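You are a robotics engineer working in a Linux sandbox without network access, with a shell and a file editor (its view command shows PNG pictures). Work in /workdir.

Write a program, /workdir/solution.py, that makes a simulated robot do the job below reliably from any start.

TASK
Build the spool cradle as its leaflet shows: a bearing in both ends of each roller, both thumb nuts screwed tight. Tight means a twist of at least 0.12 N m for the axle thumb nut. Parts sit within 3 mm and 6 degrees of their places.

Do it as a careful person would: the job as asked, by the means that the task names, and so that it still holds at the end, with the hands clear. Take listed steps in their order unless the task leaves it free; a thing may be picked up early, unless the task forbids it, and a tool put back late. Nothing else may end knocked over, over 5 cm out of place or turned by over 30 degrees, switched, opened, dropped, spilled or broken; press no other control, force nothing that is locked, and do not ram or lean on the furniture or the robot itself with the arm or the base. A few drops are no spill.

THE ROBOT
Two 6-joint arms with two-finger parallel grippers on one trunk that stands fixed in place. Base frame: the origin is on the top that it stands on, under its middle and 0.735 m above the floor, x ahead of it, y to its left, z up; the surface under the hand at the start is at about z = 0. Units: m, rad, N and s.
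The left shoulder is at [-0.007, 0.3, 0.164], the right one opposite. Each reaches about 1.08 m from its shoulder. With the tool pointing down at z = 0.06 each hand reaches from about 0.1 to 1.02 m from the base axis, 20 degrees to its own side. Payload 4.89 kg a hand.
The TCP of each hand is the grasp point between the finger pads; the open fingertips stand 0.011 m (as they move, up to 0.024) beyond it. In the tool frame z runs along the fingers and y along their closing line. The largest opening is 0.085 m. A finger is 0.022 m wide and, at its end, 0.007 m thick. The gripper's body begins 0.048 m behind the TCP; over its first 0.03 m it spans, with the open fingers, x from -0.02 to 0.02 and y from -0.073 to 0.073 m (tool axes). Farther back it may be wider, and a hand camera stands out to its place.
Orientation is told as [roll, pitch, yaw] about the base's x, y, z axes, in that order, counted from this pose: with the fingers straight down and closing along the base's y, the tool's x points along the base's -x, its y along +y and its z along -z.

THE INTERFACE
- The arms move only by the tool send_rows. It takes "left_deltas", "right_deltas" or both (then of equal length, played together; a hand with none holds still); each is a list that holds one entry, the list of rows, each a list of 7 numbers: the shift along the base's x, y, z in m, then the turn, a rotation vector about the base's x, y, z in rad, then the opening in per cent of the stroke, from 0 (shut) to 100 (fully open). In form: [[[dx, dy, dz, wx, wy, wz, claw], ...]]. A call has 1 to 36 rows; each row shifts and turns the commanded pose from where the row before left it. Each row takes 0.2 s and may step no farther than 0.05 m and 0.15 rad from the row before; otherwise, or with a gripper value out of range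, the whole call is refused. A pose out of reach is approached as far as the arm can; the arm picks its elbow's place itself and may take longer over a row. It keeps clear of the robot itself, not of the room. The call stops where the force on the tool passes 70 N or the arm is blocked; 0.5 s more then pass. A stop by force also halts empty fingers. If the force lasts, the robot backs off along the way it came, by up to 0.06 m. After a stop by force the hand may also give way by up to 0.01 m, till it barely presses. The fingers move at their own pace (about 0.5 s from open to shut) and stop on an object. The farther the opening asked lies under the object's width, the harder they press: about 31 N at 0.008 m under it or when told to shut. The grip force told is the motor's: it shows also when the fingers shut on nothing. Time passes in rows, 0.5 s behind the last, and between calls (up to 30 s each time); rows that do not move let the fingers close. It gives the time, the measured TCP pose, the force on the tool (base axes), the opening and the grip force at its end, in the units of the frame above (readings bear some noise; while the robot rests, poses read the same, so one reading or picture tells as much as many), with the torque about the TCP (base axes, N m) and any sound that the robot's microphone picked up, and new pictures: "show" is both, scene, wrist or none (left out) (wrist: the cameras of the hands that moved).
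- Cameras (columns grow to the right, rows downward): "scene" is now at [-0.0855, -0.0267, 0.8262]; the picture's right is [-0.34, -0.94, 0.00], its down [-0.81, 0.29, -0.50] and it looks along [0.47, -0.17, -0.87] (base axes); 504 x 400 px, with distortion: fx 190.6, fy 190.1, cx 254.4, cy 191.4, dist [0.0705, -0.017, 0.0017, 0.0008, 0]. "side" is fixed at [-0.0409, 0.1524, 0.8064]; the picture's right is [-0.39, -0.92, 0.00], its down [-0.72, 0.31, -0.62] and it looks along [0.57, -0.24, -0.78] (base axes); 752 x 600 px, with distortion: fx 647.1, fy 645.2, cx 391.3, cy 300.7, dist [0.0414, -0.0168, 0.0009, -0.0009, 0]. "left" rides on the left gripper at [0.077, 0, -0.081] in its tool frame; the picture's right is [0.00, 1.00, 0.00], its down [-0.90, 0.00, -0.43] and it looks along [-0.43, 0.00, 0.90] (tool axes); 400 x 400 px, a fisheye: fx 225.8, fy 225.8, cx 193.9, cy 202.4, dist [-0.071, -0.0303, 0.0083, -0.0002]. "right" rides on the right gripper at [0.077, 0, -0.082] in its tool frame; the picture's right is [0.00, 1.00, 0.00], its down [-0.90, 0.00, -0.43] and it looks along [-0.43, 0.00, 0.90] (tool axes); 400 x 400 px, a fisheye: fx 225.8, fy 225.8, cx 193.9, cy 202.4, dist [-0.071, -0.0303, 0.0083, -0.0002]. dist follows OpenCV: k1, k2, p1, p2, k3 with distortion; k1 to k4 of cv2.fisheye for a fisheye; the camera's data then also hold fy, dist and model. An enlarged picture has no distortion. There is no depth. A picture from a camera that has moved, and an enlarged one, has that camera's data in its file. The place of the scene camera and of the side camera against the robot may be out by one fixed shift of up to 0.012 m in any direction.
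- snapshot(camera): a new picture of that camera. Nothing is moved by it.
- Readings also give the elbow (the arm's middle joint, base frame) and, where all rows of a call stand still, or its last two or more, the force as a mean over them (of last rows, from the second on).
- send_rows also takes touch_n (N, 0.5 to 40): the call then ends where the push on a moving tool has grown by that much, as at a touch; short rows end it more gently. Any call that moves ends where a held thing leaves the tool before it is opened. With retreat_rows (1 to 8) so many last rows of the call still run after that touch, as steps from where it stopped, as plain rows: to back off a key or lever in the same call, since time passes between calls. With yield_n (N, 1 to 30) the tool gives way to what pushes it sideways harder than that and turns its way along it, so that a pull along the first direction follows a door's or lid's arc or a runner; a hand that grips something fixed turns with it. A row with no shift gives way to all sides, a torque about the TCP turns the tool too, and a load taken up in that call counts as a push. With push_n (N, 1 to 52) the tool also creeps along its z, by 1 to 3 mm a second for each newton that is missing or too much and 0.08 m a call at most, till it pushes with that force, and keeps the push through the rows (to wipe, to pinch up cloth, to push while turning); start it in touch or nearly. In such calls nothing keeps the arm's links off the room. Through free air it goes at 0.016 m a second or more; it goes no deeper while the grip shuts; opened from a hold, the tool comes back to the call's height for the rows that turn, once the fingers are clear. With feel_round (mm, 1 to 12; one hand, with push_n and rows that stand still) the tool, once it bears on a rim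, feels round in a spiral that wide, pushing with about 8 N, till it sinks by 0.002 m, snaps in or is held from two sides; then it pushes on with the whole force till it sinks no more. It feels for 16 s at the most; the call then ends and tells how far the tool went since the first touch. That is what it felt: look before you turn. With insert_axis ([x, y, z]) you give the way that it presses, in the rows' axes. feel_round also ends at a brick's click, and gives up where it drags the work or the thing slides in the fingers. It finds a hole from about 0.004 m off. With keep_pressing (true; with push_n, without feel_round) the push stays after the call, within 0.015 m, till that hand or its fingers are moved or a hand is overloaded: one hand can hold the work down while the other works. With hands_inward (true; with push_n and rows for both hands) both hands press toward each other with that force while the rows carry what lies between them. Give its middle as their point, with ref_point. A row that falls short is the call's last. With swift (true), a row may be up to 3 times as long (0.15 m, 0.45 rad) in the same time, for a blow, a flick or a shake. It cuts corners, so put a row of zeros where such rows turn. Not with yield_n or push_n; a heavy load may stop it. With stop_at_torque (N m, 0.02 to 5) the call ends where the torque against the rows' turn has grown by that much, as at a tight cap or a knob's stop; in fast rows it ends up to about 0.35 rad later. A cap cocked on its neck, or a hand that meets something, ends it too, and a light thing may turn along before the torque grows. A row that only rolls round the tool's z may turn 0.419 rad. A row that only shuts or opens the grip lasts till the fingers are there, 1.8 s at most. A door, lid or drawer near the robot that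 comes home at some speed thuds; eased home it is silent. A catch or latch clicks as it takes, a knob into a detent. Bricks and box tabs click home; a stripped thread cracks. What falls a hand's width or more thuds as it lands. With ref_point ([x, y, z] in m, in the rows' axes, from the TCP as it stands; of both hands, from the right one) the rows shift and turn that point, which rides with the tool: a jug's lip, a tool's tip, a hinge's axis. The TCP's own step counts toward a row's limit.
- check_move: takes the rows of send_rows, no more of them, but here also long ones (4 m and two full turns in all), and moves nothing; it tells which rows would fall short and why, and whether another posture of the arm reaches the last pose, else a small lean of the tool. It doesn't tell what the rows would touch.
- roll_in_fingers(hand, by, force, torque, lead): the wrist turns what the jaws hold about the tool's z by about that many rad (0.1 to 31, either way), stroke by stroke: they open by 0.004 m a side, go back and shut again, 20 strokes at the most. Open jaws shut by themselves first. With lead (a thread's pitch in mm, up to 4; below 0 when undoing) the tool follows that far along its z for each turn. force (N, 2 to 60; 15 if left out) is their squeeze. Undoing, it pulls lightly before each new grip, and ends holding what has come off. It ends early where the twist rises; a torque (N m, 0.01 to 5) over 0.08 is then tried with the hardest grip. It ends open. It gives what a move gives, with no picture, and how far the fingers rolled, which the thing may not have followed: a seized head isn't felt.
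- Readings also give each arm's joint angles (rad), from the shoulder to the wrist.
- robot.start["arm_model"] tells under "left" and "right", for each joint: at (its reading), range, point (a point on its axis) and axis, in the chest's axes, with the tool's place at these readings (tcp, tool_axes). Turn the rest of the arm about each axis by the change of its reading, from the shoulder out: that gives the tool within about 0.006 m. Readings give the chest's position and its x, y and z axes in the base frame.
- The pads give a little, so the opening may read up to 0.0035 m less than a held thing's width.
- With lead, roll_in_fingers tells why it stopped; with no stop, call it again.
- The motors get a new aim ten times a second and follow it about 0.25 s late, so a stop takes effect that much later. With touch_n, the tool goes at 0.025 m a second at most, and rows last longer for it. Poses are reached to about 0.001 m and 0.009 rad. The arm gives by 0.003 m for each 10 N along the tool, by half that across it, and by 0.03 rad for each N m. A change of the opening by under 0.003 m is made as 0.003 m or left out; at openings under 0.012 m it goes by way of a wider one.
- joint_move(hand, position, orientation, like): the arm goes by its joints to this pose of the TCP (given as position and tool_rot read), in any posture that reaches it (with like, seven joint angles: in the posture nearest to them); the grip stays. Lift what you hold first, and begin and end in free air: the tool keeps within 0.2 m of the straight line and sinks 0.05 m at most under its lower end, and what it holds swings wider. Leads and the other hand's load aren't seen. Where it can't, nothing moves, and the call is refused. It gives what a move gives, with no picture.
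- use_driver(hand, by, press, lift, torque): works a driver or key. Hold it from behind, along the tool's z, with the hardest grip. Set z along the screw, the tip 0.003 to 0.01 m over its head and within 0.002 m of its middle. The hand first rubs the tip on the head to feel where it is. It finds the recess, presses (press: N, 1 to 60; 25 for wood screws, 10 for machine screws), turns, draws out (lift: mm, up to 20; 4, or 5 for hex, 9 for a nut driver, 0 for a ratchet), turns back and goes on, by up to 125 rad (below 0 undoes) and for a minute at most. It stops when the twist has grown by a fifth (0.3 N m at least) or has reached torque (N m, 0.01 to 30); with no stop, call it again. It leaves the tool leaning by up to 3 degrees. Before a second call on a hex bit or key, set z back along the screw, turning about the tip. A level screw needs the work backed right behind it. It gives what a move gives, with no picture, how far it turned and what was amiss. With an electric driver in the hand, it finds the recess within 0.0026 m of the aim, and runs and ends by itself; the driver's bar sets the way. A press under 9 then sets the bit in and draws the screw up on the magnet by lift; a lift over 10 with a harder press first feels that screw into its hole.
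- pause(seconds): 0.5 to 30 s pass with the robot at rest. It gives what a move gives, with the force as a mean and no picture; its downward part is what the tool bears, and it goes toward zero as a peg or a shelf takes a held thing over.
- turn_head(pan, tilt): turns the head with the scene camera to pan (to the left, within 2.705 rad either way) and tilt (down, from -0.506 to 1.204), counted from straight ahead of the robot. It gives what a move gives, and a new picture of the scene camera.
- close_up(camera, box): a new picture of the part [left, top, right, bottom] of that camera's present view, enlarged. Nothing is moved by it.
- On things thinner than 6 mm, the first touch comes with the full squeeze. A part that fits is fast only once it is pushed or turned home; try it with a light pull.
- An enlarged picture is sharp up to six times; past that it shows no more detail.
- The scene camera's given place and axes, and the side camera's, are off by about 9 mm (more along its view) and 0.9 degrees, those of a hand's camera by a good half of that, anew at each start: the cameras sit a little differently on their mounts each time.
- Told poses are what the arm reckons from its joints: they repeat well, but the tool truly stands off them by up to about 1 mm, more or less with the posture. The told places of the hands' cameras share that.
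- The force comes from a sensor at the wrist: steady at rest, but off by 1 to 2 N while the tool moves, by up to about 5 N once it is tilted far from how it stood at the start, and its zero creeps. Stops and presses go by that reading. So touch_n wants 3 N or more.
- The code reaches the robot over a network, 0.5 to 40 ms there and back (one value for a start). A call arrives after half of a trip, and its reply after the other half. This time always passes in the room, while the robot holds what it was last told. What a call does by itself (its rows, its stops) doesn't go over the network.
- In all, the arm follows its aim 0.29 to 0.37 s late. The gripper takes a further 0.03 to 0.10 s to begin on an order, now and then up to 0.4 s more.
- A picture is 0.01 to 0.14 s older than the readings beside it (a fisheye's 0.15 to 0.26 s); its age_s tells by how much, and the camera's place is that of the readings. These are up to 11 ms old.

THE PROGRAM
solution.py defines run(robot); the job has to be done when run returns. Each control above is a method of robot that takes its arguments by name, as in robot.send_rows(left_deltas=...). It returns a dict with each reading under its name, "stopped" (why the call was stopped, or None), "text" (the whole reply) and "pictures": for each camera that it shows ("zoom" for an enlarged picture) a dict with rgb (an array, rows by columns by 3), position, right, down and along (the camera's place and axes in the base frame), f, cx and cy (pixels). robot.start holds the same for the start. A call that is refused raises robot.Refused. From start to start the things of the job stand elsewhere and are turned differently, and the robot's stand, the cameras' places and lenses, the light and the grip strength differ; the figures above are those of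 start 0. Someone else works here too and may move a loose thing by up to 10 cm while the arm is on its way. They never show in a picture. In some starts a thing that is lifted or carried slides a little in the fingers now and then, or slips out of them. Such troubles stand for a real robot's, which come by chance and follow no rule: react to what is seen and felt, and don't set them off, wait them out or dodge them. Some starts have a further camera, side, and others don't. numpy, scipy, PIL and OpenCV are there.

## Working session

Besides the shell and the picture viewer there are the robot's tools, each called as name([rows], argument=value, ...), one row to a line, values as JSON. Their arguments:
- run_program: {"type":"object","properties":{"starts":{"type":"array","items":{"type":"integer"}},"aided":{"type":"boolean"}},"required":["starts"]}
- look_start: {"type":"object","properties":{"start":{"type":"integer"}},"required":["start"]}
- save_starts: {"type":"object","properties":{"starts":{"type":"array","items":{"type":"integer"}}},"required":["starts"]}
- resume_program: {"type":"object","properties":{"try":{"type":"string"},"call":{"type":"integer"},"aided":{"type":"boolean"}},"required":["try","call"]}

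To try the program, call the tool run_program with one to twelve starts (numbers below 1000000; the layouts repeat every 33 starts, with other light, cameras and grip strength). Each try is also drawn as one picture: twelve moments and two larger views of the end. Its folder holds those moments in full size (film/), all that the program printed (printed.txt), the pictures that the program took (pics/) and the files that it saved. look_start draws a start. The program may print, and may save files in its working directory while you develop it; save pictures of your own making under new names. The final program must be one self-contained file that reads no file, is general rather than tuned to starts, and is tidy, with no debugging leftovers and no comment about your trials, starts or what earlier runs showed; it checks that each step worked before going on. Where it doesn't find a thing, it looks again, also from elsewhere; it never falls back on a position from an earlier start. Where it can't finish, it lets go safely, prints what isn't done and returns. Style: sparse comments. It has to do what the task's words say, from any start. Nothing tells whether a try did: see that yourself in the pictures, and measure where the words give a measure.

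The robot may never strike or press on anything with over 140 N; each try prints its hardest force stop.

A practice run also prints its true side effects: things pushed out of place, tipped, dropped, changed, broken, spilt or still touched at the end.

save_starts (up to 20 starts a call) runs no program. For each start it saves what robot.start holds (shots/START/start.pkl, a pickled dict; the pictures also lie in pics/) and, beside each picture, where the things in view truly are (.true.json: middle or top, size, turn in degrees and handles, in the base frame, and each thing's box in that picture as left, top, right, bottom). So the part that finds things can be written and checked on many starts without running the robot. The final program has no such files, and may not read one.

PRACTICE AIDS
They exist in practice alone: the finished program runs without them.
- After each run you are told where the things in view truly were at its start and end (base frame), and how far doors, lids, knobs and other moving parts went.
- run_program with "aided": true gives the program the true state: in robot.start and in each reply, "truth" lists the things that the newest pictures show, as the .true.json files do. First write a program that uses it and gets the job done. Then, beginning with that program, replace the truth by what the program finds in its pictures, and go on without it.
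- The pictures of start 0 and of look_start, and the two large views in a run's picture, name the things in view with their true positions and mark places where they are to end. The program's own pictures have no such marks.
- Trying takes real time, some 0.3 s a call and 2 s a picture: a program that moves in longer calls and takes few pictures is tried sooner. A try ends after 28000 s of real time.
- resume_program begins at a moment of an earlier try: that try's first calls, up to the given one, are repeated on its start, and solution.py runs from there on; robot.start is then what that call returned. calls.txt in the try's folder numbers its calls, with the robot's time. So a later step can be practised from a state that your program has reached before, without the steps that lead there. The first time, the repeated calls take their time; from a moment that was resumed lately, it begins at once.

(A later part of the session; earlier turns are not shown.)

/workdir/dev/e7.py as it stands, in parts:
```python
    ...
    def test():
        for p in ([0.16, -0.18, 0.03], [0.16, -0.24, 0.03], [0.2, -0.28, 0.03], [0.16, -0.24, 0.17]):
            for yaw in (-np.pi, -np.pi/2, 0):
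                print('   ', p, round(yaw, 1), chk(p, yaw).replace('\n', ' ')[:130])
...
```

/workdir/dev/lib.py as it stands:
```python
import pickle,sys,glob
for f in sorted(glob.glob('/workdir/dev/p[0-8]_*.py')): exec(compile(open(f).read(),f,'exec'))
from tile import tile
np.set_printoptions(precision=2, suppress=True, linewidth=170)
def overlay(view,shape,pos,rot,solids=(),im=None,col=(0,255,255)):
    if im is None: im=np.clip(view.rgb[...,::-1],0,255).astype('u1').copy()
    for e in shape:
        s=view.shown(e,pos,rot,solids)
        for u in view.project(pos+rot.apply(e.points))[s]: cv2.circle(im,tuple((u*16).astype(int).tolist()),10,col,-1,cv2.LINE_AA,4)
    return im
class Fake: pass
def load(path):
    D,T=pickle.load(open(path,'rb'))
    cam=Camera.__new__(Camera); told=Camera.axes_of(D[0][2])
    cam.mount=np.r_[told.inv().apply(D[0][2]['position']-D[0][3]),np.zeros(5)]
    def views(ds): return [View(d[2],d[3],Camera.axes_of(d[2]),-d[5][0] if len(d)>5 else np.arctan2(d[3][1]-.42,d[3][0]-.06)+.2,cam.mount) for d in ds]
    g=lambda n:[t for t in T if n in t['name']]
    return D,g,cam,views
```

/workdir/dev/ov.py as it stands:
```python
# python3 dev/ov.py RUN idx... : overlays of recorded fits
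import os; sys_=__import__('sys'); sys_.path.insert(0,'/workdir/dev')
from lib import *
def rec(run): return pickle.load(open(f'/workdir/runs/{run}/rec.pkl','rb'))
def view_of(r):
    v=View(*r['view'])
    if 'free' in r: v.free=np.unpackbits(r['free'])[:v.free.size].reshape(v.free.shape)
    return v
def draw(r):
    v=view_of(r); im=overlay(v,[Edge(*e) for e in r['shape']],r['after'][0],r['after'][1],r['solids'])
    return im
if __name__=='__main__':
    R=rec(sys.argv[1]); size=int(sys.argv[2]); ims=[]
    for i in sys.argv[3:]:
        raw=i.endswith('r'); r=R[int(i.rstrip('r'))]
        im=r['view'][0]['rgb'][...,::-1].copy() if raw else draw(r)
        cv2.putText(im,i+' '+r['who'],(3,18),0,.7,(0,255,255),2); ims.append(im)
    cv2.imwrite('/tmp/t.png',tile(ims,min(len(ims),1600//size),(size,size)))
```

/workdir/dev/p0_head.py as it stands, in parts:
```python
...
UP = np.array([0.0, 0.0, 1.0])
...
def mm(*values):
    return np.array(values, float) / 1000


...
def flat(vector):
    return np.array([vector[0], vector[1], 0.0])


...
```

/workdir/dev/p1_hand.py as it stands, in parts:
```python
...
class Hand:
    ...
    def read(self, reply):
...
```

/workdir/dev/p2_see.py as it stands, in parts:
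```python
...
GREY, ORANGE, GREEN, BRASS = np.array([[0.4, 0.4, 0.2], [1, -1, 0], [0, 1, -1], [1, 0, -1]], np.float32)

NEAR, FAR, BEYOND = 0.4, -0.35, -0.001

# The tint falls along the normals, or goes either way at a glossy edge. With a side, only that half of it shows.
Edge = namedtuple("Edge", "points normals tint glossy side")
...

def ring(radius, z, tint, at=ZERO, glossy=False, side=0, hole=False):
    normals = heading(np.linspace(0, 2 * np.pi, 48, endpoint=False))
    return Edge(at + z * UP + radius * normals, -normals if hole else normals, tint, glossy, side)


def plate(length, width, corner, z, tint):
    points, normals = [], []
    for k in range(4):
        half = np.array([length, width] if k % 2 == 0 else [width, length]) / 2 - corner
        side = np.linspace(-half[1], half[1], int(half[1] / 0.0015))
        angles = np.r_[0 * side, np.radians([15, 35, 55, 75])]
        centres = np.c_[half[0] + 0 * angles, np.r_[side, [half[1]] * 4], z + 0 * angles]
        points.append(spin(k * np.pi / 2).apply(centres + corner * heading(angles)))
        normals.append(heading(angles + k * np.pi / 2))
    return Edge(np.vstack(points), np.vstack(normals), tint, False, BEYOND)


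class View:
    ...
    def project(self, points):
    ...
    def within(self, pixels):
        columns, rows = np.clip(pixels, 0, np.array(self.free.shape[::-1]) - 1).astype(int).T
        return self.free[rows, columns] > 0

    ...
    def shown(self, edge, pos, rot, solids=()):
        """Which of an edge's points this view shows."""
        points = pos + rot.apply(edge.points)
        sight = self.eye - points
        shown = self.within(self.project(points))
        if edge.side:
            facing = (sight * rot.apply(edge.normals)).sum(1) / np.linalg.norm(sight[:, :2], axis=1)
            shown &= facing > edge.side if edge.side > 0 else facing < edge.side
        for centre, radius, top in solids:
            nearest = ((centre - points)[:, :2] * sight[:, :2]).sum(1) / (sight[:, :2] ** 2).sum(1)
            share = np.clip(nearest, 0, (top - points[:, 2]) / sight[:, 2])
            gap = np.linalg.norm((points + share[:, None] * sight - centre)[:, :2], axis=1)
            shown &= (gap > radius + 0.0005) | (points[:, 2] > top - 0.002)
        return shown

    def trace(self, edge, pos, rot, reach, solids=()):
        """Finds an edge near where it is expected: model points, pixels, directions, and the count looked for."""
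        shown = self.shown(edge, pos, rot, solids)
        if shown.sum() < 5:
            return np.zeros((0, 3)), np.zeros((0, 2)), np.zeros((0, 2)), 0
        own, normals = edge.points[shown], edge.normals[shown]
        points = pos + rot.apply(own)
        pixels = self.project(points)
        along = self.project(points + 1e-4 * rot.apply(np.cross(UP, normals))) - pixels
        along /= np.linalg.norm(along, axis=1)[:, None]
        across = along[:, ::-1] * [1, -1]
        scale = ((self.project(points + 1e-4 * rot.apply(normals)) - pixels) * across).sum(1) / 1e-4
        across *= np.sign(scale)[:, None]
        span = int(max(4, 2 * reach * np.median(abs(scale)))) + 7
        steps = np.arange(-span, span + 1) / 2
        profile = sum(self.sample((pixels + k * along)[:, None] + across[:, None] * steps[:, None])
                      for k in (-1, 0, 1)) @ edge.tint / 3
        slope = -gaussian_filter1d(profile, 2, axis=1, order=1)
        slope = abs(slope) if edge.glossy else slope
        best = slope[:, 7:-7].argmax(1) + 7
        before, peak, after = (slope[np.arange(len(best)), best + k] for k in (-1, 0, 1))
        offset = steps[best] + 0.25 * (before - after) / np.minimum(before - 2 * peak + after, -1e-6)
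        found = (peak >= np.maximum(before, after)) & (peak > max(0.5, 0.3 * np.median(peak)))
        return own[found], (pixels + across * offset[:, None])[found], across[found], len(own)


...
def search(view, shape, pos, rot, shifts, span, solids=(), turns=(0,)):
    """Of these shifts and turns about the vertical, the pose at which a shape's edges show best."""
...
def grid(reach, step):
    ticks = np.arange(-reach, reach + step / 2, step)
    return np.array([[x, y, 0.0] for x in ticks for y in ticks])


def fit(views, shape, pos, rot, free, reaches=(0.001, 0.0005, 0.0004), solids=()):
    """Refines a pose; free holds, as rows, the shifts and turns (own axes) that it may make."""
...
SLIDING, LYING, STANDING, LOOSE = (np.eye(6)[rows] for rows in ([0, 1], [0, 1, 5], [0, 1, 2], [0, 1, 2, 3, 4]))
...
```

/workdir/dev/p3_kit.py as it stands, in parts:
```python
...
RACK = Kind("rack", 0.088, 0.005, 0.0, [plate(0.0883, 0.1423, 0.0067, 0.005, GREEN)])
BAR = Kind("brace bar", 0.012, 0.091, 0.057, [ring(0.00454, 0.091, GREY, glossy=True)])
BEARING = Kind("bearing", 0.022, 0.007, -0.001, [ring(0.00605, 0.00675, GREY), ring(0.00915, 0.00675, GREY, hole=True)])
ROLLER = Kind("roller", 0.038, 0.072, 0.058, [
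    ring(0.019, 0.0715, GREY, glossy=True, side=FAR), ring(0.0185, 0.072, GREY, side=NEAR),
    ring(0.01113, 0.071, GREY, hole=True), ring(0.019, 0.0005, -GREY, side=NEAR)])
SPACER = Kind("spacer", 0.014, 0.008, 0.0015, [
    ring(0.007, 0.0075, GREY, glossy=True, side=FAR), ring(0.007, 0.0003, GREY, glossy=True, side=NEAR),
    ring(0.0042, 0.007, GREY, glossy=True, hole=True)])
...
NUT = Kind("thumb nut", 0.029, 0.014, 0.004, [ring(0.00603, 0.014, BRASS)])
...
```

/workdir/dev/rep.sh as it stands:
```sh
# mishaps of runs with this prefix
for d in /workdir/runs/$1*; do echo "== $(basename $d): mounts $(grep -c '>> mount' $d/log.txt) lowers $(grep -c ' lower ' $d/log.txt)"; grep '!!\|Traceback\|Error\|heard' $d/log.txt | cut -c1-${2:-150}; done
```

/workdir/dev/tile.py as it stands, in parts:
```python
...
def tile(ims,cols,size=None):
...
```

run_program(starts=[0,2,3,4], aided=true)

```text
start 0: the program ran to its end; ended at 977 s after 503 calls; force stops 0; side effects: none; picture: runs/026_start0/film.png
truly, at the start (base frame, m): cradle frame middle [0.33, -0.197, 0.055], turned 162.0 degrees; sealed roller bearing middle [0.678, -0.029, 0.015], turned 169.0 degrees; sealed roller bearing middle [0.637, -0.021, 0.015], turned 169.0 degrees; sealed roller bearing middle [0.67, -0.07, 0.015], turned 169.0 degrees; sealed roller bearing middle [0.629, -0.062, 0.015], turned 169.0 degrees; flanged roller middle [0.272, -0.082, 0.036], turned -114.0 degrees; axle spacer middle [0.483, -0.078, 0.004], turned 151.0 degrees; brace bar middle [0.659, -0.125, 0.051], turned 169.0 degrees; flanged roller middle [0.544, -0.19, 0.036], turned 123.0 degrees; axle spacer middle [0.187, -0.104, 0.004], turned 37.0 degrees; brace bar middle [0.618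, -0.117, 0.051], turned 169.0 degrees; cradle cheek middle [0.339, 0.022, 0.004], turned -13.0 degrees; axle thumb nut middle [0.517, 0.023, 0.007], turned -107.0 degrees; axle thumb nut middle [0.255, -0.28, 0.007], turned 3.0 degrees; spool cradle leaflet middle [0.546, -0.414, 0.133], turned -170.0 degrees; bearing rack middle [0.648, -0.073, 0.011], turned 169.0 degrees
truly, at the end (base frame, m): cradle frame middle [0.348, -0.207, 0.055], turned 144.0 degrees; sealed roller bearing middle [0.378, -0.241, 0.08], turned 169.0 degrees; sealed roller bearing middle [0.306, -0.19, 0.08], turned 75.0 degrees; sealed roller bearing middle [0.378, -0.241, 0.015], turned 172.0 degrees; sealed roller bearing middle [0.306, -0.19, 0.015], turned 78.0 degrees; flanged roller middle [0.307, -0.189, 0.047], turned 178.0 degrees; axle spacer middle [0.378, -0.241, 0.087], turned 139.0 degrees; brace bar middle [0.369, -0.204, 0.054], turned -140.0 degrees; flanged roller middle [0.378, -0.241, 0.047], turned 124.0 degrees; axle spacer middle [0.306, -0.19, 0.087], turned -29.0 degrees; brace bar middle [0.345, -0.186, 0.054], turned -5.0 degrees; cradle cheek middle [0.348, -0.207, 0.095], turned 144.0 degrees; axle thumb nut middle [0.306, -0.189, 0.107], turned -124.0 degrees; axle thumb nut middle [0.378, -0.241, 0.107], turned -34.0 degrees; spool cradle leaflet middle [0.546, -0.414, 0.133], turned -170.0 degrees; bearing rack middle [0.648, -0.073, 0.011], turned 169.0 degrees

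start 2: the program ran to its end; ended at 103 s after 72 calls; force stops 0; side effects: none; picture: runs/026_start2/film.png
truly, at the start (base frame, m): cradle frame middle [0.449, -0.113, 0.055], turned 10.0 degrees; sealed roller bearing middle [0.633, -0.066, 0.015], turned 162.0 degrees; sealed roller bearing middle [0.593, -0.053, 0.015], turned 162.0 degrees; sealed roller bearing middle [0.62, -0.106, 0.015], turned 162.0 degrees; sealed roller bearing middle [0.58, -0.093, 0.015], turned 162.0 degrees; flanged roller middle [0.174, -0.041, 0.036], turned 10.0 degrees; axle spacer middle [0.529, 0.042, 0.004], turned -58.0 degrees; brace bar middle [0.603, -0.159, 0.051], turned 162.0 degrees; flanged roller middle [0.309, -0.113, 0.036], turned -123.0 degrees; axle spacer middle [0.306, -0.182, 0.004], turned -169.0 degrees; brace bar middle [0.563, -0.147, 0.051], turned 162.0 degrees; cradle cheek middle [0.422, 0.009, 0.004], turned -73.0 degrees; axle thumb nut middle [0.318, -0.025, 0.007], turned -89.0 degrees; axle thumb nut middle [0.339, 0.025, 0.007], turned -11.0 degrees; spool cradle leaflet middle [0.522, -0.384, 0.133], turned -164.0 degrees; square fan middle [0.85, -0.245, 0.005], turned 175.0 degrees
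truly, at the end (base frame, m): cradle frame middle [0.449, -0.113, 0.055], turned 10.0 degrees; sealed roller bearing middle [0.633, -0.066, 0.015], turned 162.0 degrees; sealed roller bearing middle [0.593, -0.053, 0.015], turned 162.0 degrees; sealed roller bearing middle [0.62, -0.106, 0.015], turned 162.0 degrees; sealed roller bearing middle [0.58, -0.093, 0.015], turned 162.0 degrees; flanged roller middle [0.174, -0.041, 0.036], turned 10.0 degrees; axle spacer middle [0.529, 0.042, 0.004], turned -58.0 degrees; brace bar middle [0.603, -0.159, 0.051], turned 162.0 degrees; flanged roller middle [0.309, -0.113, 0.036], turned -123.0 degrees; axle spacer middle [0.306, -0.182, 0.004], turned -169.0 degrees; brace bar middle [0.563, -0.147, 0.051], turned 162.0 degrees; cradle cheek middle [0.422, 0.009, 0.004], turned -73.0 degrees; axle thumb nut middle [0.318, -0.025, 0.007], turned -89.0 degrees; axle thumb nut middle [0.339, 0.025, 0.007], turned -11.0 degrees; bearing rack middle [0.598, -0.106, 0.011], turned 162.0 degrees; spool cradle leaflet middle [0.522, -0.384, 0.133], turned -164.0 degrees
Not done: no brace bar is to be seen

start 3: the program ran to its end; ended at 831 s after 470 calls; force stops 0; side effects: none; picture: runs/026_start3/film.png
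truly, at the start (base frame, m): cradle frame middle [0.48, -0.164, 0.055], turned -20.0 degrees; sealed roller bearing middle [0.678, 0.017, 0.015], turned 164.0 degrees; sealed roller bearing middle [0.637, 0.029, 0.015], turned 164.0 degrees; sealed roller bearing middle [0.666, -0.023, 0.015], turned 164.0 degrees; sealed roller bearing middle [0.625, -0.012, 0.015], turned 164.0 degrees; flanged roller middle [0.274, 0.006, 0.036], turned 23.0 degrees; axle spacer middle [0.271, -0.099, 0.004], turned 144.0 degrees; brace bar middle [0.65, -0.077, 0.051], turned 164.0 degrees; flanged roller middle [0.291, -0.2, 0.036], turned -150.0 degrees; axle spacer middle [0.349, -0.114, 0.004], turned 60.0 degrees; brace bar middle [0.61, -0.065, 0.051], turned 164.0 degrees; cradle cheek middle [0.482, 0.008, 0.004], turned 1.0 degrees; axle thumb nut middle [0.415, -0.074, 0.007], turned 85.0 degrees; axle thumb nut middle [0.159, 0.006, 0.007], turned 30.0 degrees; spool cradle leaflet middle [0.498, -0.403, 0.133], turned 172.0 degrees; bearing rack middle [0.644, -0.024, 0.011], turned 164.0 degrees
truly, at the end (base frame, m): cradle frame middle [0.493, -0.161, 0.055], turned -38.0 degrees; sealed roller bearing middle [0.465, -0.127, 0.08], turned 153.0 degrees; sealed roller bearing middle [0.534, -0.181, 0.08], turned 83.0 degrees; sealed roller bearing middle [0.465, -0.127, 0.015], turned 156.0 degrees; sealed roller bearing middle [0.534, -0.181, 0.015], turned 112.0 degrees; flanged roller middle [0.465, -0.127, 0.047], turned 21.0 degrees; axle spacer middle [0.465, -0.126, 0.087], turned 137.0 degrees; brace bar middle [0.472, -0.164, 0.054], turned -155.0 degrees; flanged roller middle [0.534, -0.181, 0.047], turned 135.0 degrees; axle spacer middle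 [0.534, -0.18, 0.087], turned -12.0 degrees; brace bar middle [0.496, -0.182, 0.054], turned -1.0 degrees; cradle cheek middle [0.493, -0.162, 0.095], turned -38.0 degrees; axle thumb nut middle [0.534, -0.181, 0.107], turned 97.0 degrees; axle thumb nut middle [0.159, 0.006, 0.007], turned 30.0 degrees; spool cradle leaflet middle [0.498, -0.403, 0.133], turned 172.0 degrees; bearing rack middle [0.643, -0.024, 0.011], turned 164.0 degrees
Not done: the thumb nut does not get tight

start 4: the program ran to its end; ended at 1053 s after 527 calls; force stops 0; side effects: none; picture: runs/026_start4/film.png
truly, at the start (base frame, m): cradle frame middle [0.553, -0.172, 0.055], turned -16.0 degrees; sealed roller bearing middle [0.663, 0.024, 0.015], turned -162.0 degrees; sealed roller bearing middle [0.623, 0.011, 0.015], turned -162.0 degrees; sealed roller bearing middle [0.675, -0.016, 0.015], turned -162.0 degrees; sealed roller bearing middle [0.635, -0.029, 0.015], turned -162.0 degrees; flanged roller middle [0.357, -0.182, 0.036], turned 32.0 degrees; axle spacer middle [0.455, -0.158, 0.004], turned 56.0 degrees; brace bar middle [0.692, -0.069, 0.051], turned -162.0 degrees; flanged roller middle [0.247, 0.029, 0.036], turned 4.0 degrees; axle spacer middle [0.461, -0.045, 0.004], turned -91.0 degrees; brace bar middle [0.652, -0.082, 0.051], turned -162.0 degrees; cradle cheek middle [0.528, -0.025, 0.004], turned 94.0 degrees; axle thumb nut middle [0.353, 0.053, 0.007], turned 125.0 degrees; axle thumb nut middle [0.22, -0.218, 0.007], turned -177.0 degrees; spool cradle leaflet middle [0.517, -0.356, 0.133], turned -174.0 degrees; bearing rack middle [0.658, -0.029, 0.011], turned -162.0 degrees
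truly, at the end (base frame, m): cradle frame middle [0.568, -0.171, 0.055], turned -35.0 degrees; sealed roller bearing middle [0.538, -0.138, 0.079], turned -177.0 degrees; sealed roller bearing middle [0.61, -0.188, 0.079], turned 166.0 degrees; sealed roller bearing middle [0.538, -0.138, 0.015], turned -180.0 degrees; sealed roller bearing middle [0.61, -0.188, 0.015], turned 169.0 degrees; flanged roller middle [0.61, -0.188, 0.047], turned -32.0 degrees; axle spacer middle [0.538, -0.138, 0.087], turned 90.0 degrees; brace bar middle [0.547, -0.175, 0.054], turned -118.0 degrees; flanged roller middle [0.538, -0.138, 0.047], turned 11.0 degrees; axle spacer middle [0.61, -0.188, 0.087], turned -87.0 degrees; brace bar middle [0.572, -0.192, 0.054], turned 156.0 degrees; cradle cheek middle [0.568, -0.171, 0.095], turned -35.0 degrees; axle thumb nut middle [0.61, -0.188, 0.107], turned 109.0 degrees; axle thumb nut middle [0.538, -0.138, 0.107], turned -139.0 degrees; bearing rack middle [0.657, -0.029, 0.011], turned -162.0 degrees; spool cradle leaflet middle [0.517, -0.356, 0.133], turned -174.0 degrees
```

```bash
cd /workdir; sh dev/rep.sh 026 130; grep END runs/026_start[04]/log.txt | cut -c1-600; sed -n 1,12p runs/026_start2/log.txt | cut -c1-330
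```

```text
== 026_start0: mounts 14 lowers 40
[52] !! no brace bar is to be seen pos [ 654.5 -127.1  151.7] aim [ 654.1 -127.3  151.7] F [-0.4 -0.2  0.1] open 23.7 
== 026_start2: mounts 3 lowers 0
[35] !! no brace bar is to be seen pos [ 600.8 -159.6  151.8] aim [ 600.5 -160.   151.7] F [-0.4  0.   1.1] open 24.0 
[53] !! no brace bar is to be seen pos [ 600.3 -159.5  151.8] aim [ 600.5 -160.   151.7] F [0.2 0.1 1.3] open 24.0 
[71] !! no brace bar is to be seen pos [ 600.1 -159.9  151.4] aim [ 600.5 -160.   151.7] F [-0.2 -0.5  0.6] open 24.0 
== 026_start3: mounts 15 lowers 33
[213] !! the frame is not where it was pos [ 484.6 -222.6  151.9] aim [ 484.  -222.4  151.7] F [ 0.5 -0.2  0.2] open 21.8 
[417] !! the thumb nut does not get tight pos [ 531.8 -183.5  137.2] aim [ 531.8 -183.5  137.2] F [0.4 0.  0.1] open 16.0 stopped 
[436] !! the thumb nut is not on its axle pos [ 452.2 -290.   145.9] aim [ 452.2 -289.8  145.4] F [-0.2  0.1  0.3] open 16.0 
[469] !! the thumb nut does not get tight pos [ 533.5 -181.7  140.8] aim [ 533.5 -181.7  140.8] F [ 0.1  0.  -0.6] open 16.3 
== 026_start4: mounts 15 lowers 42
[38] !! the brace bar is not between the fingers pos [692.6 -69.   85.6] aim [692.2 -69.1  85.3] F [-0.5 -0.2  0.3] open 24.1 
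[72] !! no brace bar is to be seen pos [689.5 -71.5 151.3] aim [689.4 -71.1 151.7] F [-0.6 -0.5 -0.1] open 23.4 
runs/026_start0/log.txt:[503] END frame[ 348 -207   55]/0 bearing[ 378 -241   80]/0 bearing[ 306 -190   80]/1 bearing[ 378 -241   15]/0 bearing[ 306 -190   15]/0 roller[ 307 -189   47]/0 spacer[ 378 -241   87]/0 bar[ 369 -204   54]/0 roller[ 378 -241   47]/0 spacer[ 306 -190   87]/1 bar[ 345 -186   54]/0 cheek[ 348 -207   95]/2 nut[ 306 -189  107]/0 nut[ 378 -241  107]/0 leaflet[ 546 -414  133]/0 rack[648 -73  11]/0
runs/026_start4/log.txt:[527] END frame[ 568 -171   55]/0 bearing[ 538 -138   79]/1 bearing[ 610 -188   79]/1 bearing[ 538 -138   15]/0 bearing[ 610 -188   15]/0 roller[ 610 -188   47]/0 spacer[ 538 -138   87]/1 bar[ 547 -175   54]/0 roller[ 538 -138   47]/0 spacer[ 610 -188   87]/1 bar[ 572 -192   54]/0 cheek[ 568 -171   95]/3 nut[ 610 -188  107]/0 nut[ 538 -138  107]/0 rack[657 -29  11]/0 leaflet[ 517 -356  133]/0
[14]    scan 0
[14]    survey [6] -> [6] (cheek [430.   8.   0.] lean[-0. -0.] yaw-72.0) (frame [ 456. -114.    0.] lean[0. 0.] yaw9.0) (rack [ 604. -106.    0.] lean[0. 0.] yaw162.0)thumb nut[326. -25.] thumb nut[346.  25.] roller[ 317. -112.] roller[180. -41.] spacer[ 315. -181.] spacer[535.  41.] bearing[136. -32.] bearing[136.  -9.] bearin
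[31]    calibrate [8] [[5], [5], [5]] [ 456. -114.    0.] lean[0. 0.] yaw9.0 -> ([ 449.  -113.1    0. ] lean[0. 0.] yaw10.1 0.9125) [  -7.1  -31.5 -108.5    7.3   -9.4    5.3    0.2    0.8]
[31]    survey [6] -> [6] (cheek [422.   8.   0.] lean[-0. -0.] yaw-72.0) (frame [ 448. -112.    0.] lean[0. 0.] yaw9.0) (rack [ 596. -106.    0.] lean[0. 0.] yaw162.0)thumb nut[318. -25.] thumb nut[338.  26.] roller[ 308. -112.] roller[172. -38.] spacer[528.  41.] spacer[ 305. -182.] bearing[126. -28.] bearing[127.  -4.] bearin
[31] >> mount brace bar [ 15. -15.   8.]
[31]    roomiest [ 560.6 -147.1   85.7] .. 0.0240 [61] -> [-0.3790, 0.0178] 
[33]      fit 2 see moved [-0.  -0.3  0. ] [0. 0. 0.] support 0.33 
[33]    roomiest [ 600.5 -160.    85.7] .. 0.0240 [61] -> [-0.3603, 0.0182] 
[35]      fit 3 see moved [0.  0.1 0. ] [0. 0. 0.] support 0.31 
[35] !! no brace bar is to be seen pos [ 600.8 -159.6  151.8] aim [ 600.5 -160.   151.7] F [-0.4  0.   1.1] open 24.0 
[35] >> recover 1
[49]    TRUTH frame[ 449 -113   55]/0 bearing[633 -66  15]/0 bearing[593 -53  15]/0 bearing[ 620 -106   15]/0 bearing[580 -93  15]/0 roller[174 -41  36]/0 spacer[529  42   4]/0 bar[ 603 -159   51]/0 roller[ 309 -113   36]/0 spacer[ 306 -182    4]/0 bar[ 563 -147   51]/0 cheek[422   9   4]/0 nut[318 -25   7]/0 nut[339  25   7]/0 
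```

```bash
cd /workdir; grep 'fit' runs/026_start0/log.txt | head -8 | cut -c1-100; grep 'fit' runs/026_start4/log.txt | head -12| cut -c1-100; cat > /tmp/a.py <<'E'
import sys; sys.path.insert(0,'/workdir/dev')
from ov import *
ims=[]
for run,idx in (('026_start2',(2,3)),('025_start2',(2,)),('026_start0',(5,)),('026_start4',(2,3,5,6))):
    R=rec(run)
    for i in idx:
        r=R[i]
        if 'view' not in r: continue
        im=draw(r); cv2.putText(im,run[2:]+' %d %.2f'%(i,r['after'][2]),(3,18),0,.7,(0,255,255),2); ims.append(im)
cv2.imwrite('/tmp/t.png',tile(ims,4,(380,380)))
E
python3 /tmp/a.py
```

```text
[33]      fit 2 see moved [-0.1 -0.3  0. ] [0. 0. 0.] support 0.92 
[36]      fit 3 see moved [-0.1  0.1  0. ] [0. 0. 0.] support 0.85 
[42]      fit 4 see_frame moved [ 0.3 -0.1  0. ] [0.  0.  0.1] support 0.76 
[52]      fit 5 see moved [-0.2 -0.   0. ] [0. 0. 0.] support 0.33 
[68]      fit 7 see moved [-0.1  0.4  0. ] [0. 0. 0.] support 0.77 
[71]      fit 8 see moved [0.1 0.1 0. ] [0. 0. 0.] support 0.92 
[76]      fit 9 see_frame moved [-1.5 -0.8  0. ] [ 0.   0.  -0.4] support 0.78 
[86]      fit 10 see moved [0.  0.3 0. ] [0. 0. 0.] support 1.00 
[33]      fit 2 see moved [0.1 0.1 0. ] [0. 0. 0.] support 0.25 
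[35]      fit 3 see moved [ 0.3 -0.1  0. ] [0. 0. 0.] support 0.77 
[38]      fit 4 see moved [-0.3 -0.4  0. ] [0. 0. 0.] support 0.31 
[54]      fit 6 see moved [0.  0.3 0. ] [0. 0. 0.] support 0.81 
[57]      fit 7 see moved [-0.1  0.2  0. ] [0. 0. 0.] support 0.92 
[63]      fit 8 see_frame moved [-1.  -0.3  0. ] [0. 0. 1.] support 0.89 
[72]      fit 9 see moved [ 0.2 -0.1  0. ] [0. 0. 0.] support 0.31 
[88]      fit 11 see moved [-0.2  0.3  0. ] [0. 0. 0.] support 0.90 
[91]      fit 12 see moved [-0.3 -0.1  0. ] [0. 0. 0.] support 1.00 
[96]      fit 13 see_frame moved [-0.4 -0.3  0. ] [0. 0. 1.] support 0.88 
[107]      fit 14 see moved [ 0.2 -0.   0. ] [0. 0. 0.] support 1.00 
[110]      fit 15 see moved [-0.3  0.1  0. ] [0. 0. 0.] support 1.00 
```

View /tmp/t.png

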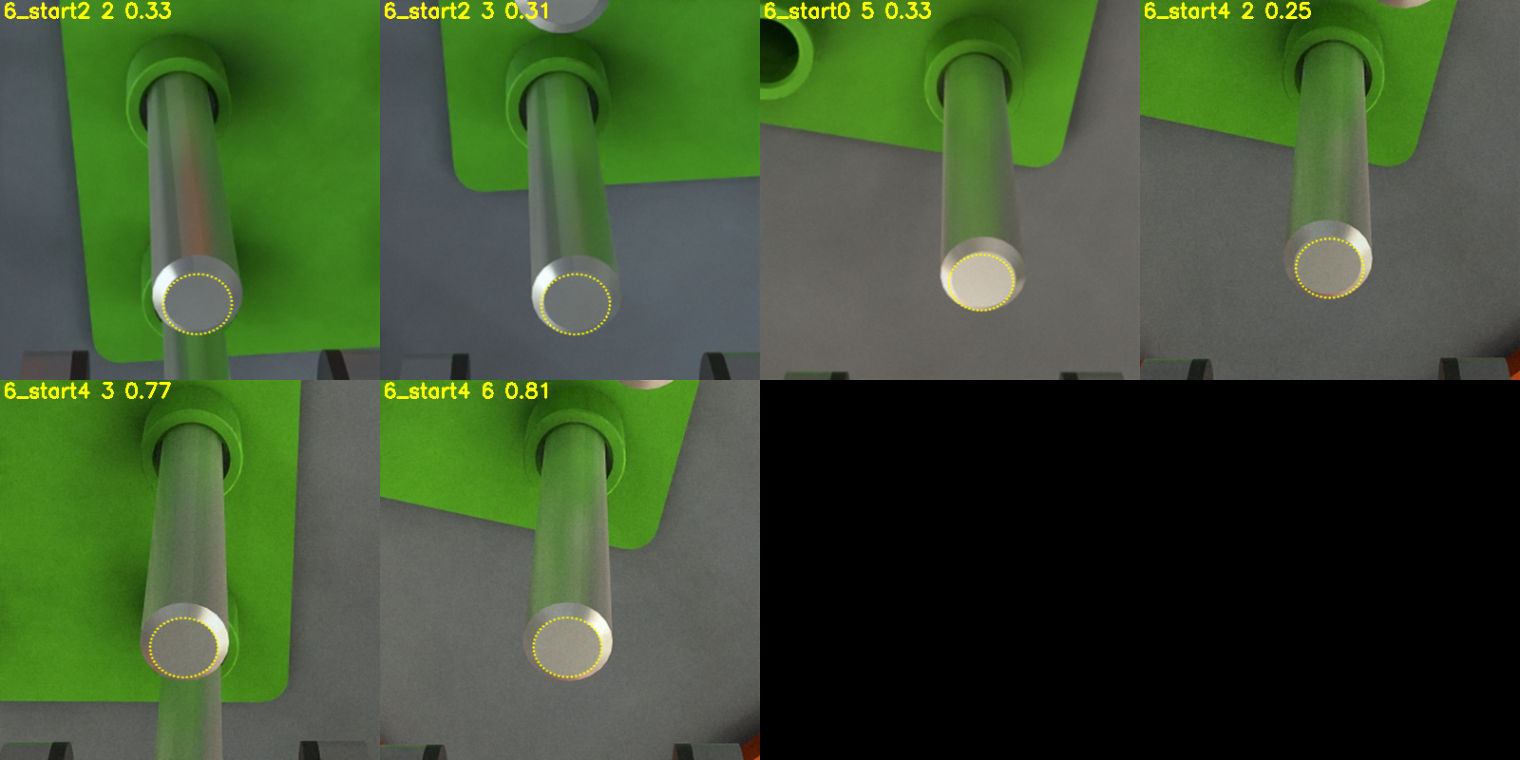

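```bash
cd /workdir; cat > dev/ed.py <<'E'
def sub(f,a,b,n=1):
    f='/workdir/dev/'+f; s=open(f).read(); assert s.count(a)>=1,(f,a); open(f,'w').write(s.replace(a,b) if n==0 else s.replace(a,b,n))
def between(f,a,b,new):
    f='/workdir/dev/'+f; s=open(f).read(); i=s.index(a); j=s.index(b,i) if b else len(s); open(f,'w').write(s[:i]+new+s[j:])
E
python3 - <<'E'
import sys; sys.path.insert(0,'/workdir/dev')
from ed import *
f='p2_see.py'
sub(f,"NEAR, FAR, BEYOND = 0.4, -0.35, -0.001\n","""# Where an edge shows, by how far its normal faces the eye.
ALL, NEAR, FAR, BEYOND, GRAZING = (-2, 2), (0.4, 2), (-2, -0.35), (-2, -0.001), (-0.066, 0.066)
""")
sub(f," With a side, only that half of it shows.","")
sub(f,"glossy=False, side=0, hole=False","glossy=False, side=ALL, hole=False")
sub(f,"def plate(",'''def flanks(radius, low, high, tint, glossy=False):
    """The two sides of a cylinder's outline."""
    rings = [ring(radius, z, tint) for z in np.linspace(low, high, 20)]
    return Edge(np.vstack([one.points for one in rings]), np.vstack([one.normals for one in rings]), tint, glossy, GRAZING)


def plate(''')
between(f,"        shown = self.within(self.project(points))\n","        for centre, radius, top in solids:",'''        own = rot.inv().apply(sight)
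        facing = (own * edge.normals).sum(1) / np.linalg.norm(own[:, :2], axis=1)
        shown = self.within(self.project(points)) & (facing > edge.side[0]) & (facing < edge.side[1])
''')
sub(f,"        along = self.project(points + 1e-4 * rot.apply(np.cross(UP, normals))) - pixels","        along = self.project(points + 1e-4 * rot.apply(UP if edge.side == GRAZING else np.cross(UP, normals))) - pixels")
E
cat > dev/t12.py <<'E'
import sys; sys.path.insert(0,'/workdir/dev')
from ov import *
def cases(pref, test, who=('see',)):
    for d in sorted(glob.glob('/workdir/runs/%s*/rec.pkl'%pref)):
        for i,r in enumerate(pickle.load(open(d,'rb'))):
            if r['who'] in who and test(r): yield d.split('/')[-2],i,r
if __name__=='__main__':
    C=[c for p in ('024','025','026') for c in cases(p,lambda r: abs(r['shape'][0][0][0,2]-0.091)<1e-4)]
    ims=[]
    for name,shape in dict(
        two=[ring(0.00454,0.091,GREY,glossy=True),ring(0.006,0.0895,GREY,glossy=True,side=NEAR)],
        flank=[ring(0.00454,0.091,GREY,glossy=True),ring(0.006,0.0895,GREY,glossy=True,side=NEAR),flanks(0.006,0.05,0.088,GREY,True)],
        ).items():
        out=[]
        for run,i,r in C:
            v=view_of(r); v.free[4:-4,4:-4]|=run[:3]=='024'; pos,rot=r['before'][0]+mm(1.3,-2.1,0),r['before'][1]
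            pos,_=search(v,shape,pos,rot,grid(0.006,0.0005),0.0004)
            f=fit([v],shape,pos,rot,SLIDING,(0.0006,0.0004,0.0003))
            out.append((r['after'][2],f.support,*(f.pos-r['after'][0])[:2]*1e3))
            if name=='flank': ims.append((f.support,overlay(v,shape,f.pos,f.rot)))
        out=np.array(out); print(name,len(out)); print(np.sort(out[:,1])[:20]); print(out[(abs(out[:,2:]).max(1)>0.3)&(out[:,0]>0.6)])
    ims.sort(key=lambda a:a[0]); cv2.imwrite('/tmp/t.png',tile([a[1] for a in ims[:8]],4,(380,380)))
E
python3 dev/t12.py
```

```text
two 58
[0.25 0.77 0.77 0.78 0.78 0.78 0.78 0.78 0.8  0.82 0.83 0.85 0.85 0.85 0.85 0.86 0.86 0.86 0.86 0.86]
[]
flank 58
[0.27 0.56 0.66 0.67 0.72 0.73 0.73 0.74 0.75 0.75 0.75 0.75 0.75 0.76 0.77 0.78 0.78 0.78 0.78 0.78]
[]
```

View /tmp/t.png

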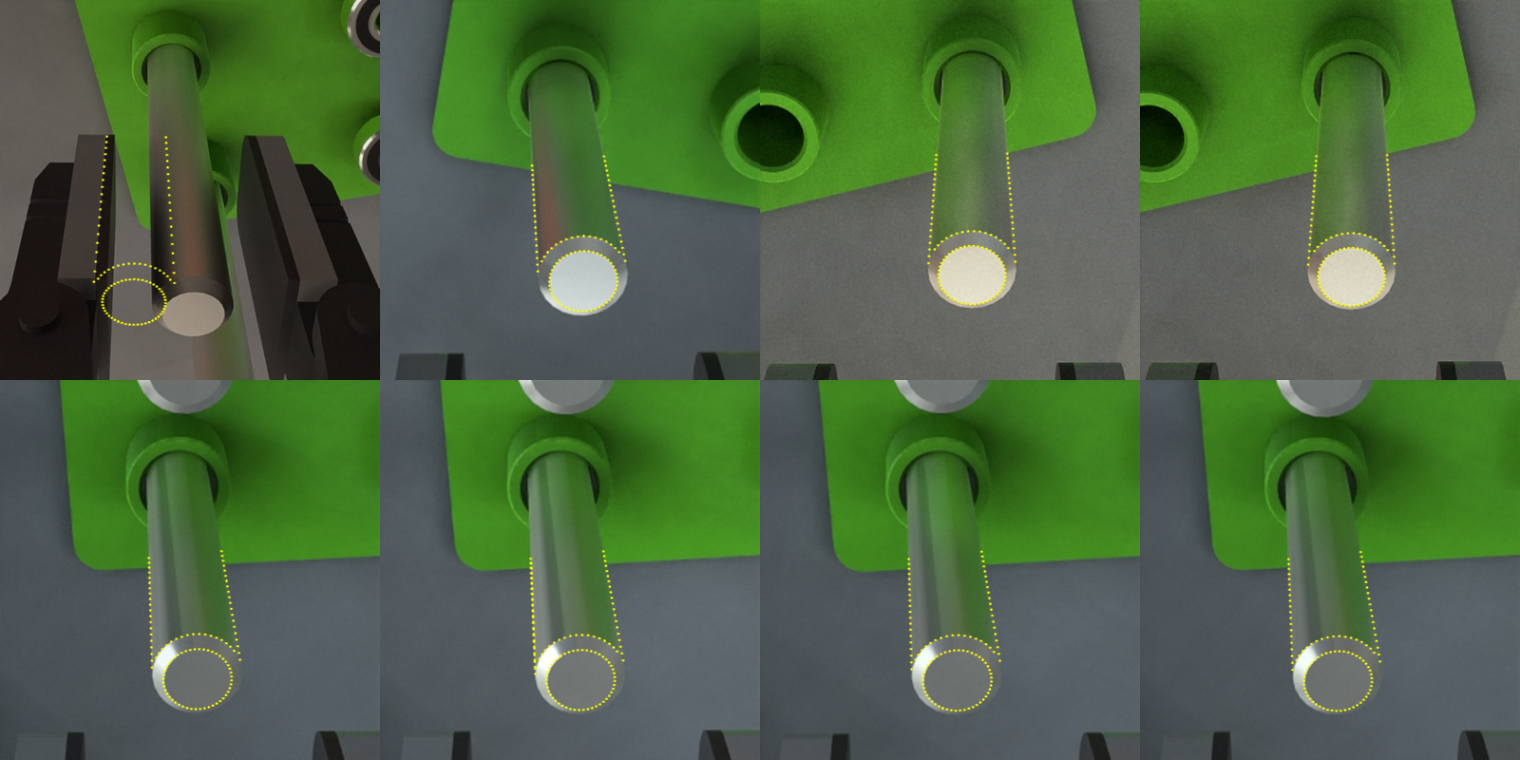

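```bash
cd /workdir; python3 - <<'E'
import sys; sys.path.insert(0,'/workdir/dev')
from ed import *
sub('p3_kit.py','[ring(0.00454, 0.091, GREY, glossy=True)])','[\n    ring(0.00454, 0.091, GREY, glossy=True), ring(0.006, 0.0895, GREY, glossy=True, side=NEAR)])')
E
cat > dev/t13.py <<'E'
import sys; sys.path.insert(0,'/workdir/dev')
from t12 import *
rng=np.random.default_rng(0)
for kind in (BAR,BEARING,ROLLER,SPACER,NUT):
    C=[c for p in ('025','026') for c in cases(p,lambda r: np.allclose(r['shape'][0][0][0],kind.shape[0].points[0]))]
    for span,reaches in ((0.0005,(0.001,0.0005,0.0004)),(0.0004,(0.0006,0.0004,0.0003))):
        out=[]
        for run,i,r in C:
            v=view_of(r); pos,rot=r['before'][0]+flat(rng.uniform(-.002,.002,2)),r['before'][1]
            pos,_=search(v,kind.shape,pos,rot,grid(0.006,0.0005),span)
            f=fit([v],kind.shape,pos,rot,SLIDING,reaches); out.append(f.support)
        print(kind.name,len(out),np.sort(out)[:10])
E
python3 dev/t13.py; grep -n -B3 '!!' runs/026_start3/log.txt | cut -c1-200
```

```text
brace bar 32 [0.26 0.77 0.77 0.8  0.82 0.82 0.83 0.83 0.83 0.85]
brace bar 32 [0.77 0.78 0.8  0.82 0.85 0.85 0.85 0.86 0.86 0.86]
bearing 32 [1. 1. 1. 1. 1. 1. 1. 1. 1. 1.]
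bearing 32 [1. 1. 1. 1. 1. 1. 1. 1. 1. 1.]
roller 16 [0.79 0.81 0.82 0.82 0.85 0.85 0.86 0.88 0.92 0.92]
roller 16 [0.79 0.81 0.82 0.83 0.85 0.85 0.86 0.88 0.92 0.92]
spacer 18 [0.   0.91 0.92 0.93 0.95 0.96 0.96 0.96 0.99 1.  ]
spacer 18 [0.   0.91 0.92 0.93 0.95 0.96 0.96 0.96 0.99 1.  ]
thumb nut 51 [0.   0.96 0.96 0.96 0.98 1.   1.   1.   1.   1.  ]
thumb nut 51 [0.   0.96 0.96 0.96 0.98 1.   1.   1.   1.   1.  ]
134-[209]    settle [676.6  16.3  33.7] -> None pos [677.   16.2  33.7] aim [676.6  16.3  33.7] F [0.6 0.1 0.4] open 33.6 
135-[210]    roomiest [ 444.1 -142.6  124.8] .. 0.0300 [55] -> [-1.5309, 0.0174] 
136-[213]      fit 35 see_frame moved [-1.  -0.9  0. ] [ 0.   0.  -0.6] support 0.46 
137:[213] !! the frame is not where it was pos [ 484.6 -222.6  151.9] aim [ 484.  -222.4  151.7] F [ 0.5 -0.2  0.2] open 21.8 
--
268-[415]        m {'yaw': np.float64(0.08040730433655534), 'rest': 2} pos [ 534.5 -186.3  136.9] aim [ 531.7 -183.1  120.1] F [ 3.7 -2.9 30.9] open 13.1  T [-130.  190.   80.] yaw 0.08
269-[416]        m {'yaw': np.float64(0.030388374055759712), 'rest': 2} pos [ 534.4 -186.2  136.9] aim [ 531.7 -183.1  120.1] F [ 2.8 -4.1 30.1] open 13.1  T [-350.   40.  180.] yaw 0.04
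270-[417]      @ send_rows {} ['stopped in row 5 (left hand): the held thing left the tool; the commanded pose is now the measured one'] [0.5318, -0.1835, 0.1372] [0.4, 0.0, 0.1] [-0.02, 0.03, -0.01] 
271:[417] !! the thumb nut does not get tight pos [ 531.8 -183.5  137.2] aim [ 531.8 -183.5  137.2] F [0.4 0.  0.1] open 16.0 stopped in row
--
278-[433]      fit 70 see_frame moved [ 0. -1.  0.] [0. 0. 0.] support 0.11 
279-[433]    see_frame -1.5710 0.1530 -> None (frame [ 407.2 -293.3    0. ] lean[0. 0.] yaw-8.4)
280-[436]      fit 71 see moved [0. 0. 0.] [0. 0. 0.] support 0.00 
281:[436] !! the thumb nut is not on its axle pos [ 452.2 -290.   145.9] aim [ 452.2 -289.8  145.4] F [-0.2  0.1  0.3] open 16.0 
--
299-[467]        m {'step': 0.005, 'rest': 2} pos [ 534.  -181.4  136.9] aim [ 532.6 -180.8  119.4] F [-3.1  4.9 35.5] open 14.4  T [270. 270.  10.] yaw 1.13
300-[468]      @ send_rows {} ['stopped in row 3 (left hand): the held thing left the tool; the commanded pose is now the measured one'] [0.5336, -0.1817, 0.1372] [0.3, 0.2, 2.2] [-0.07, -0.03, 0.0] 0
301-[468]        m {'yaw': np.float64(1.0829979999986667), 'rest': 2} pos [ 533.6 -181.7  137.2] aim [ 533.6 -181.7  137.2] F [0.3 0.2 2.2] open 12.5 stopped in row T [-70. -30.   0.] yaw 1.08
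302:[469] !! the thumb nut does not get tight pos [ 533.5 -181.7  140.8] aim [ 533.5 -181.7  140.8] F [ 0.1  0.  -0.6] open 16.3 
```

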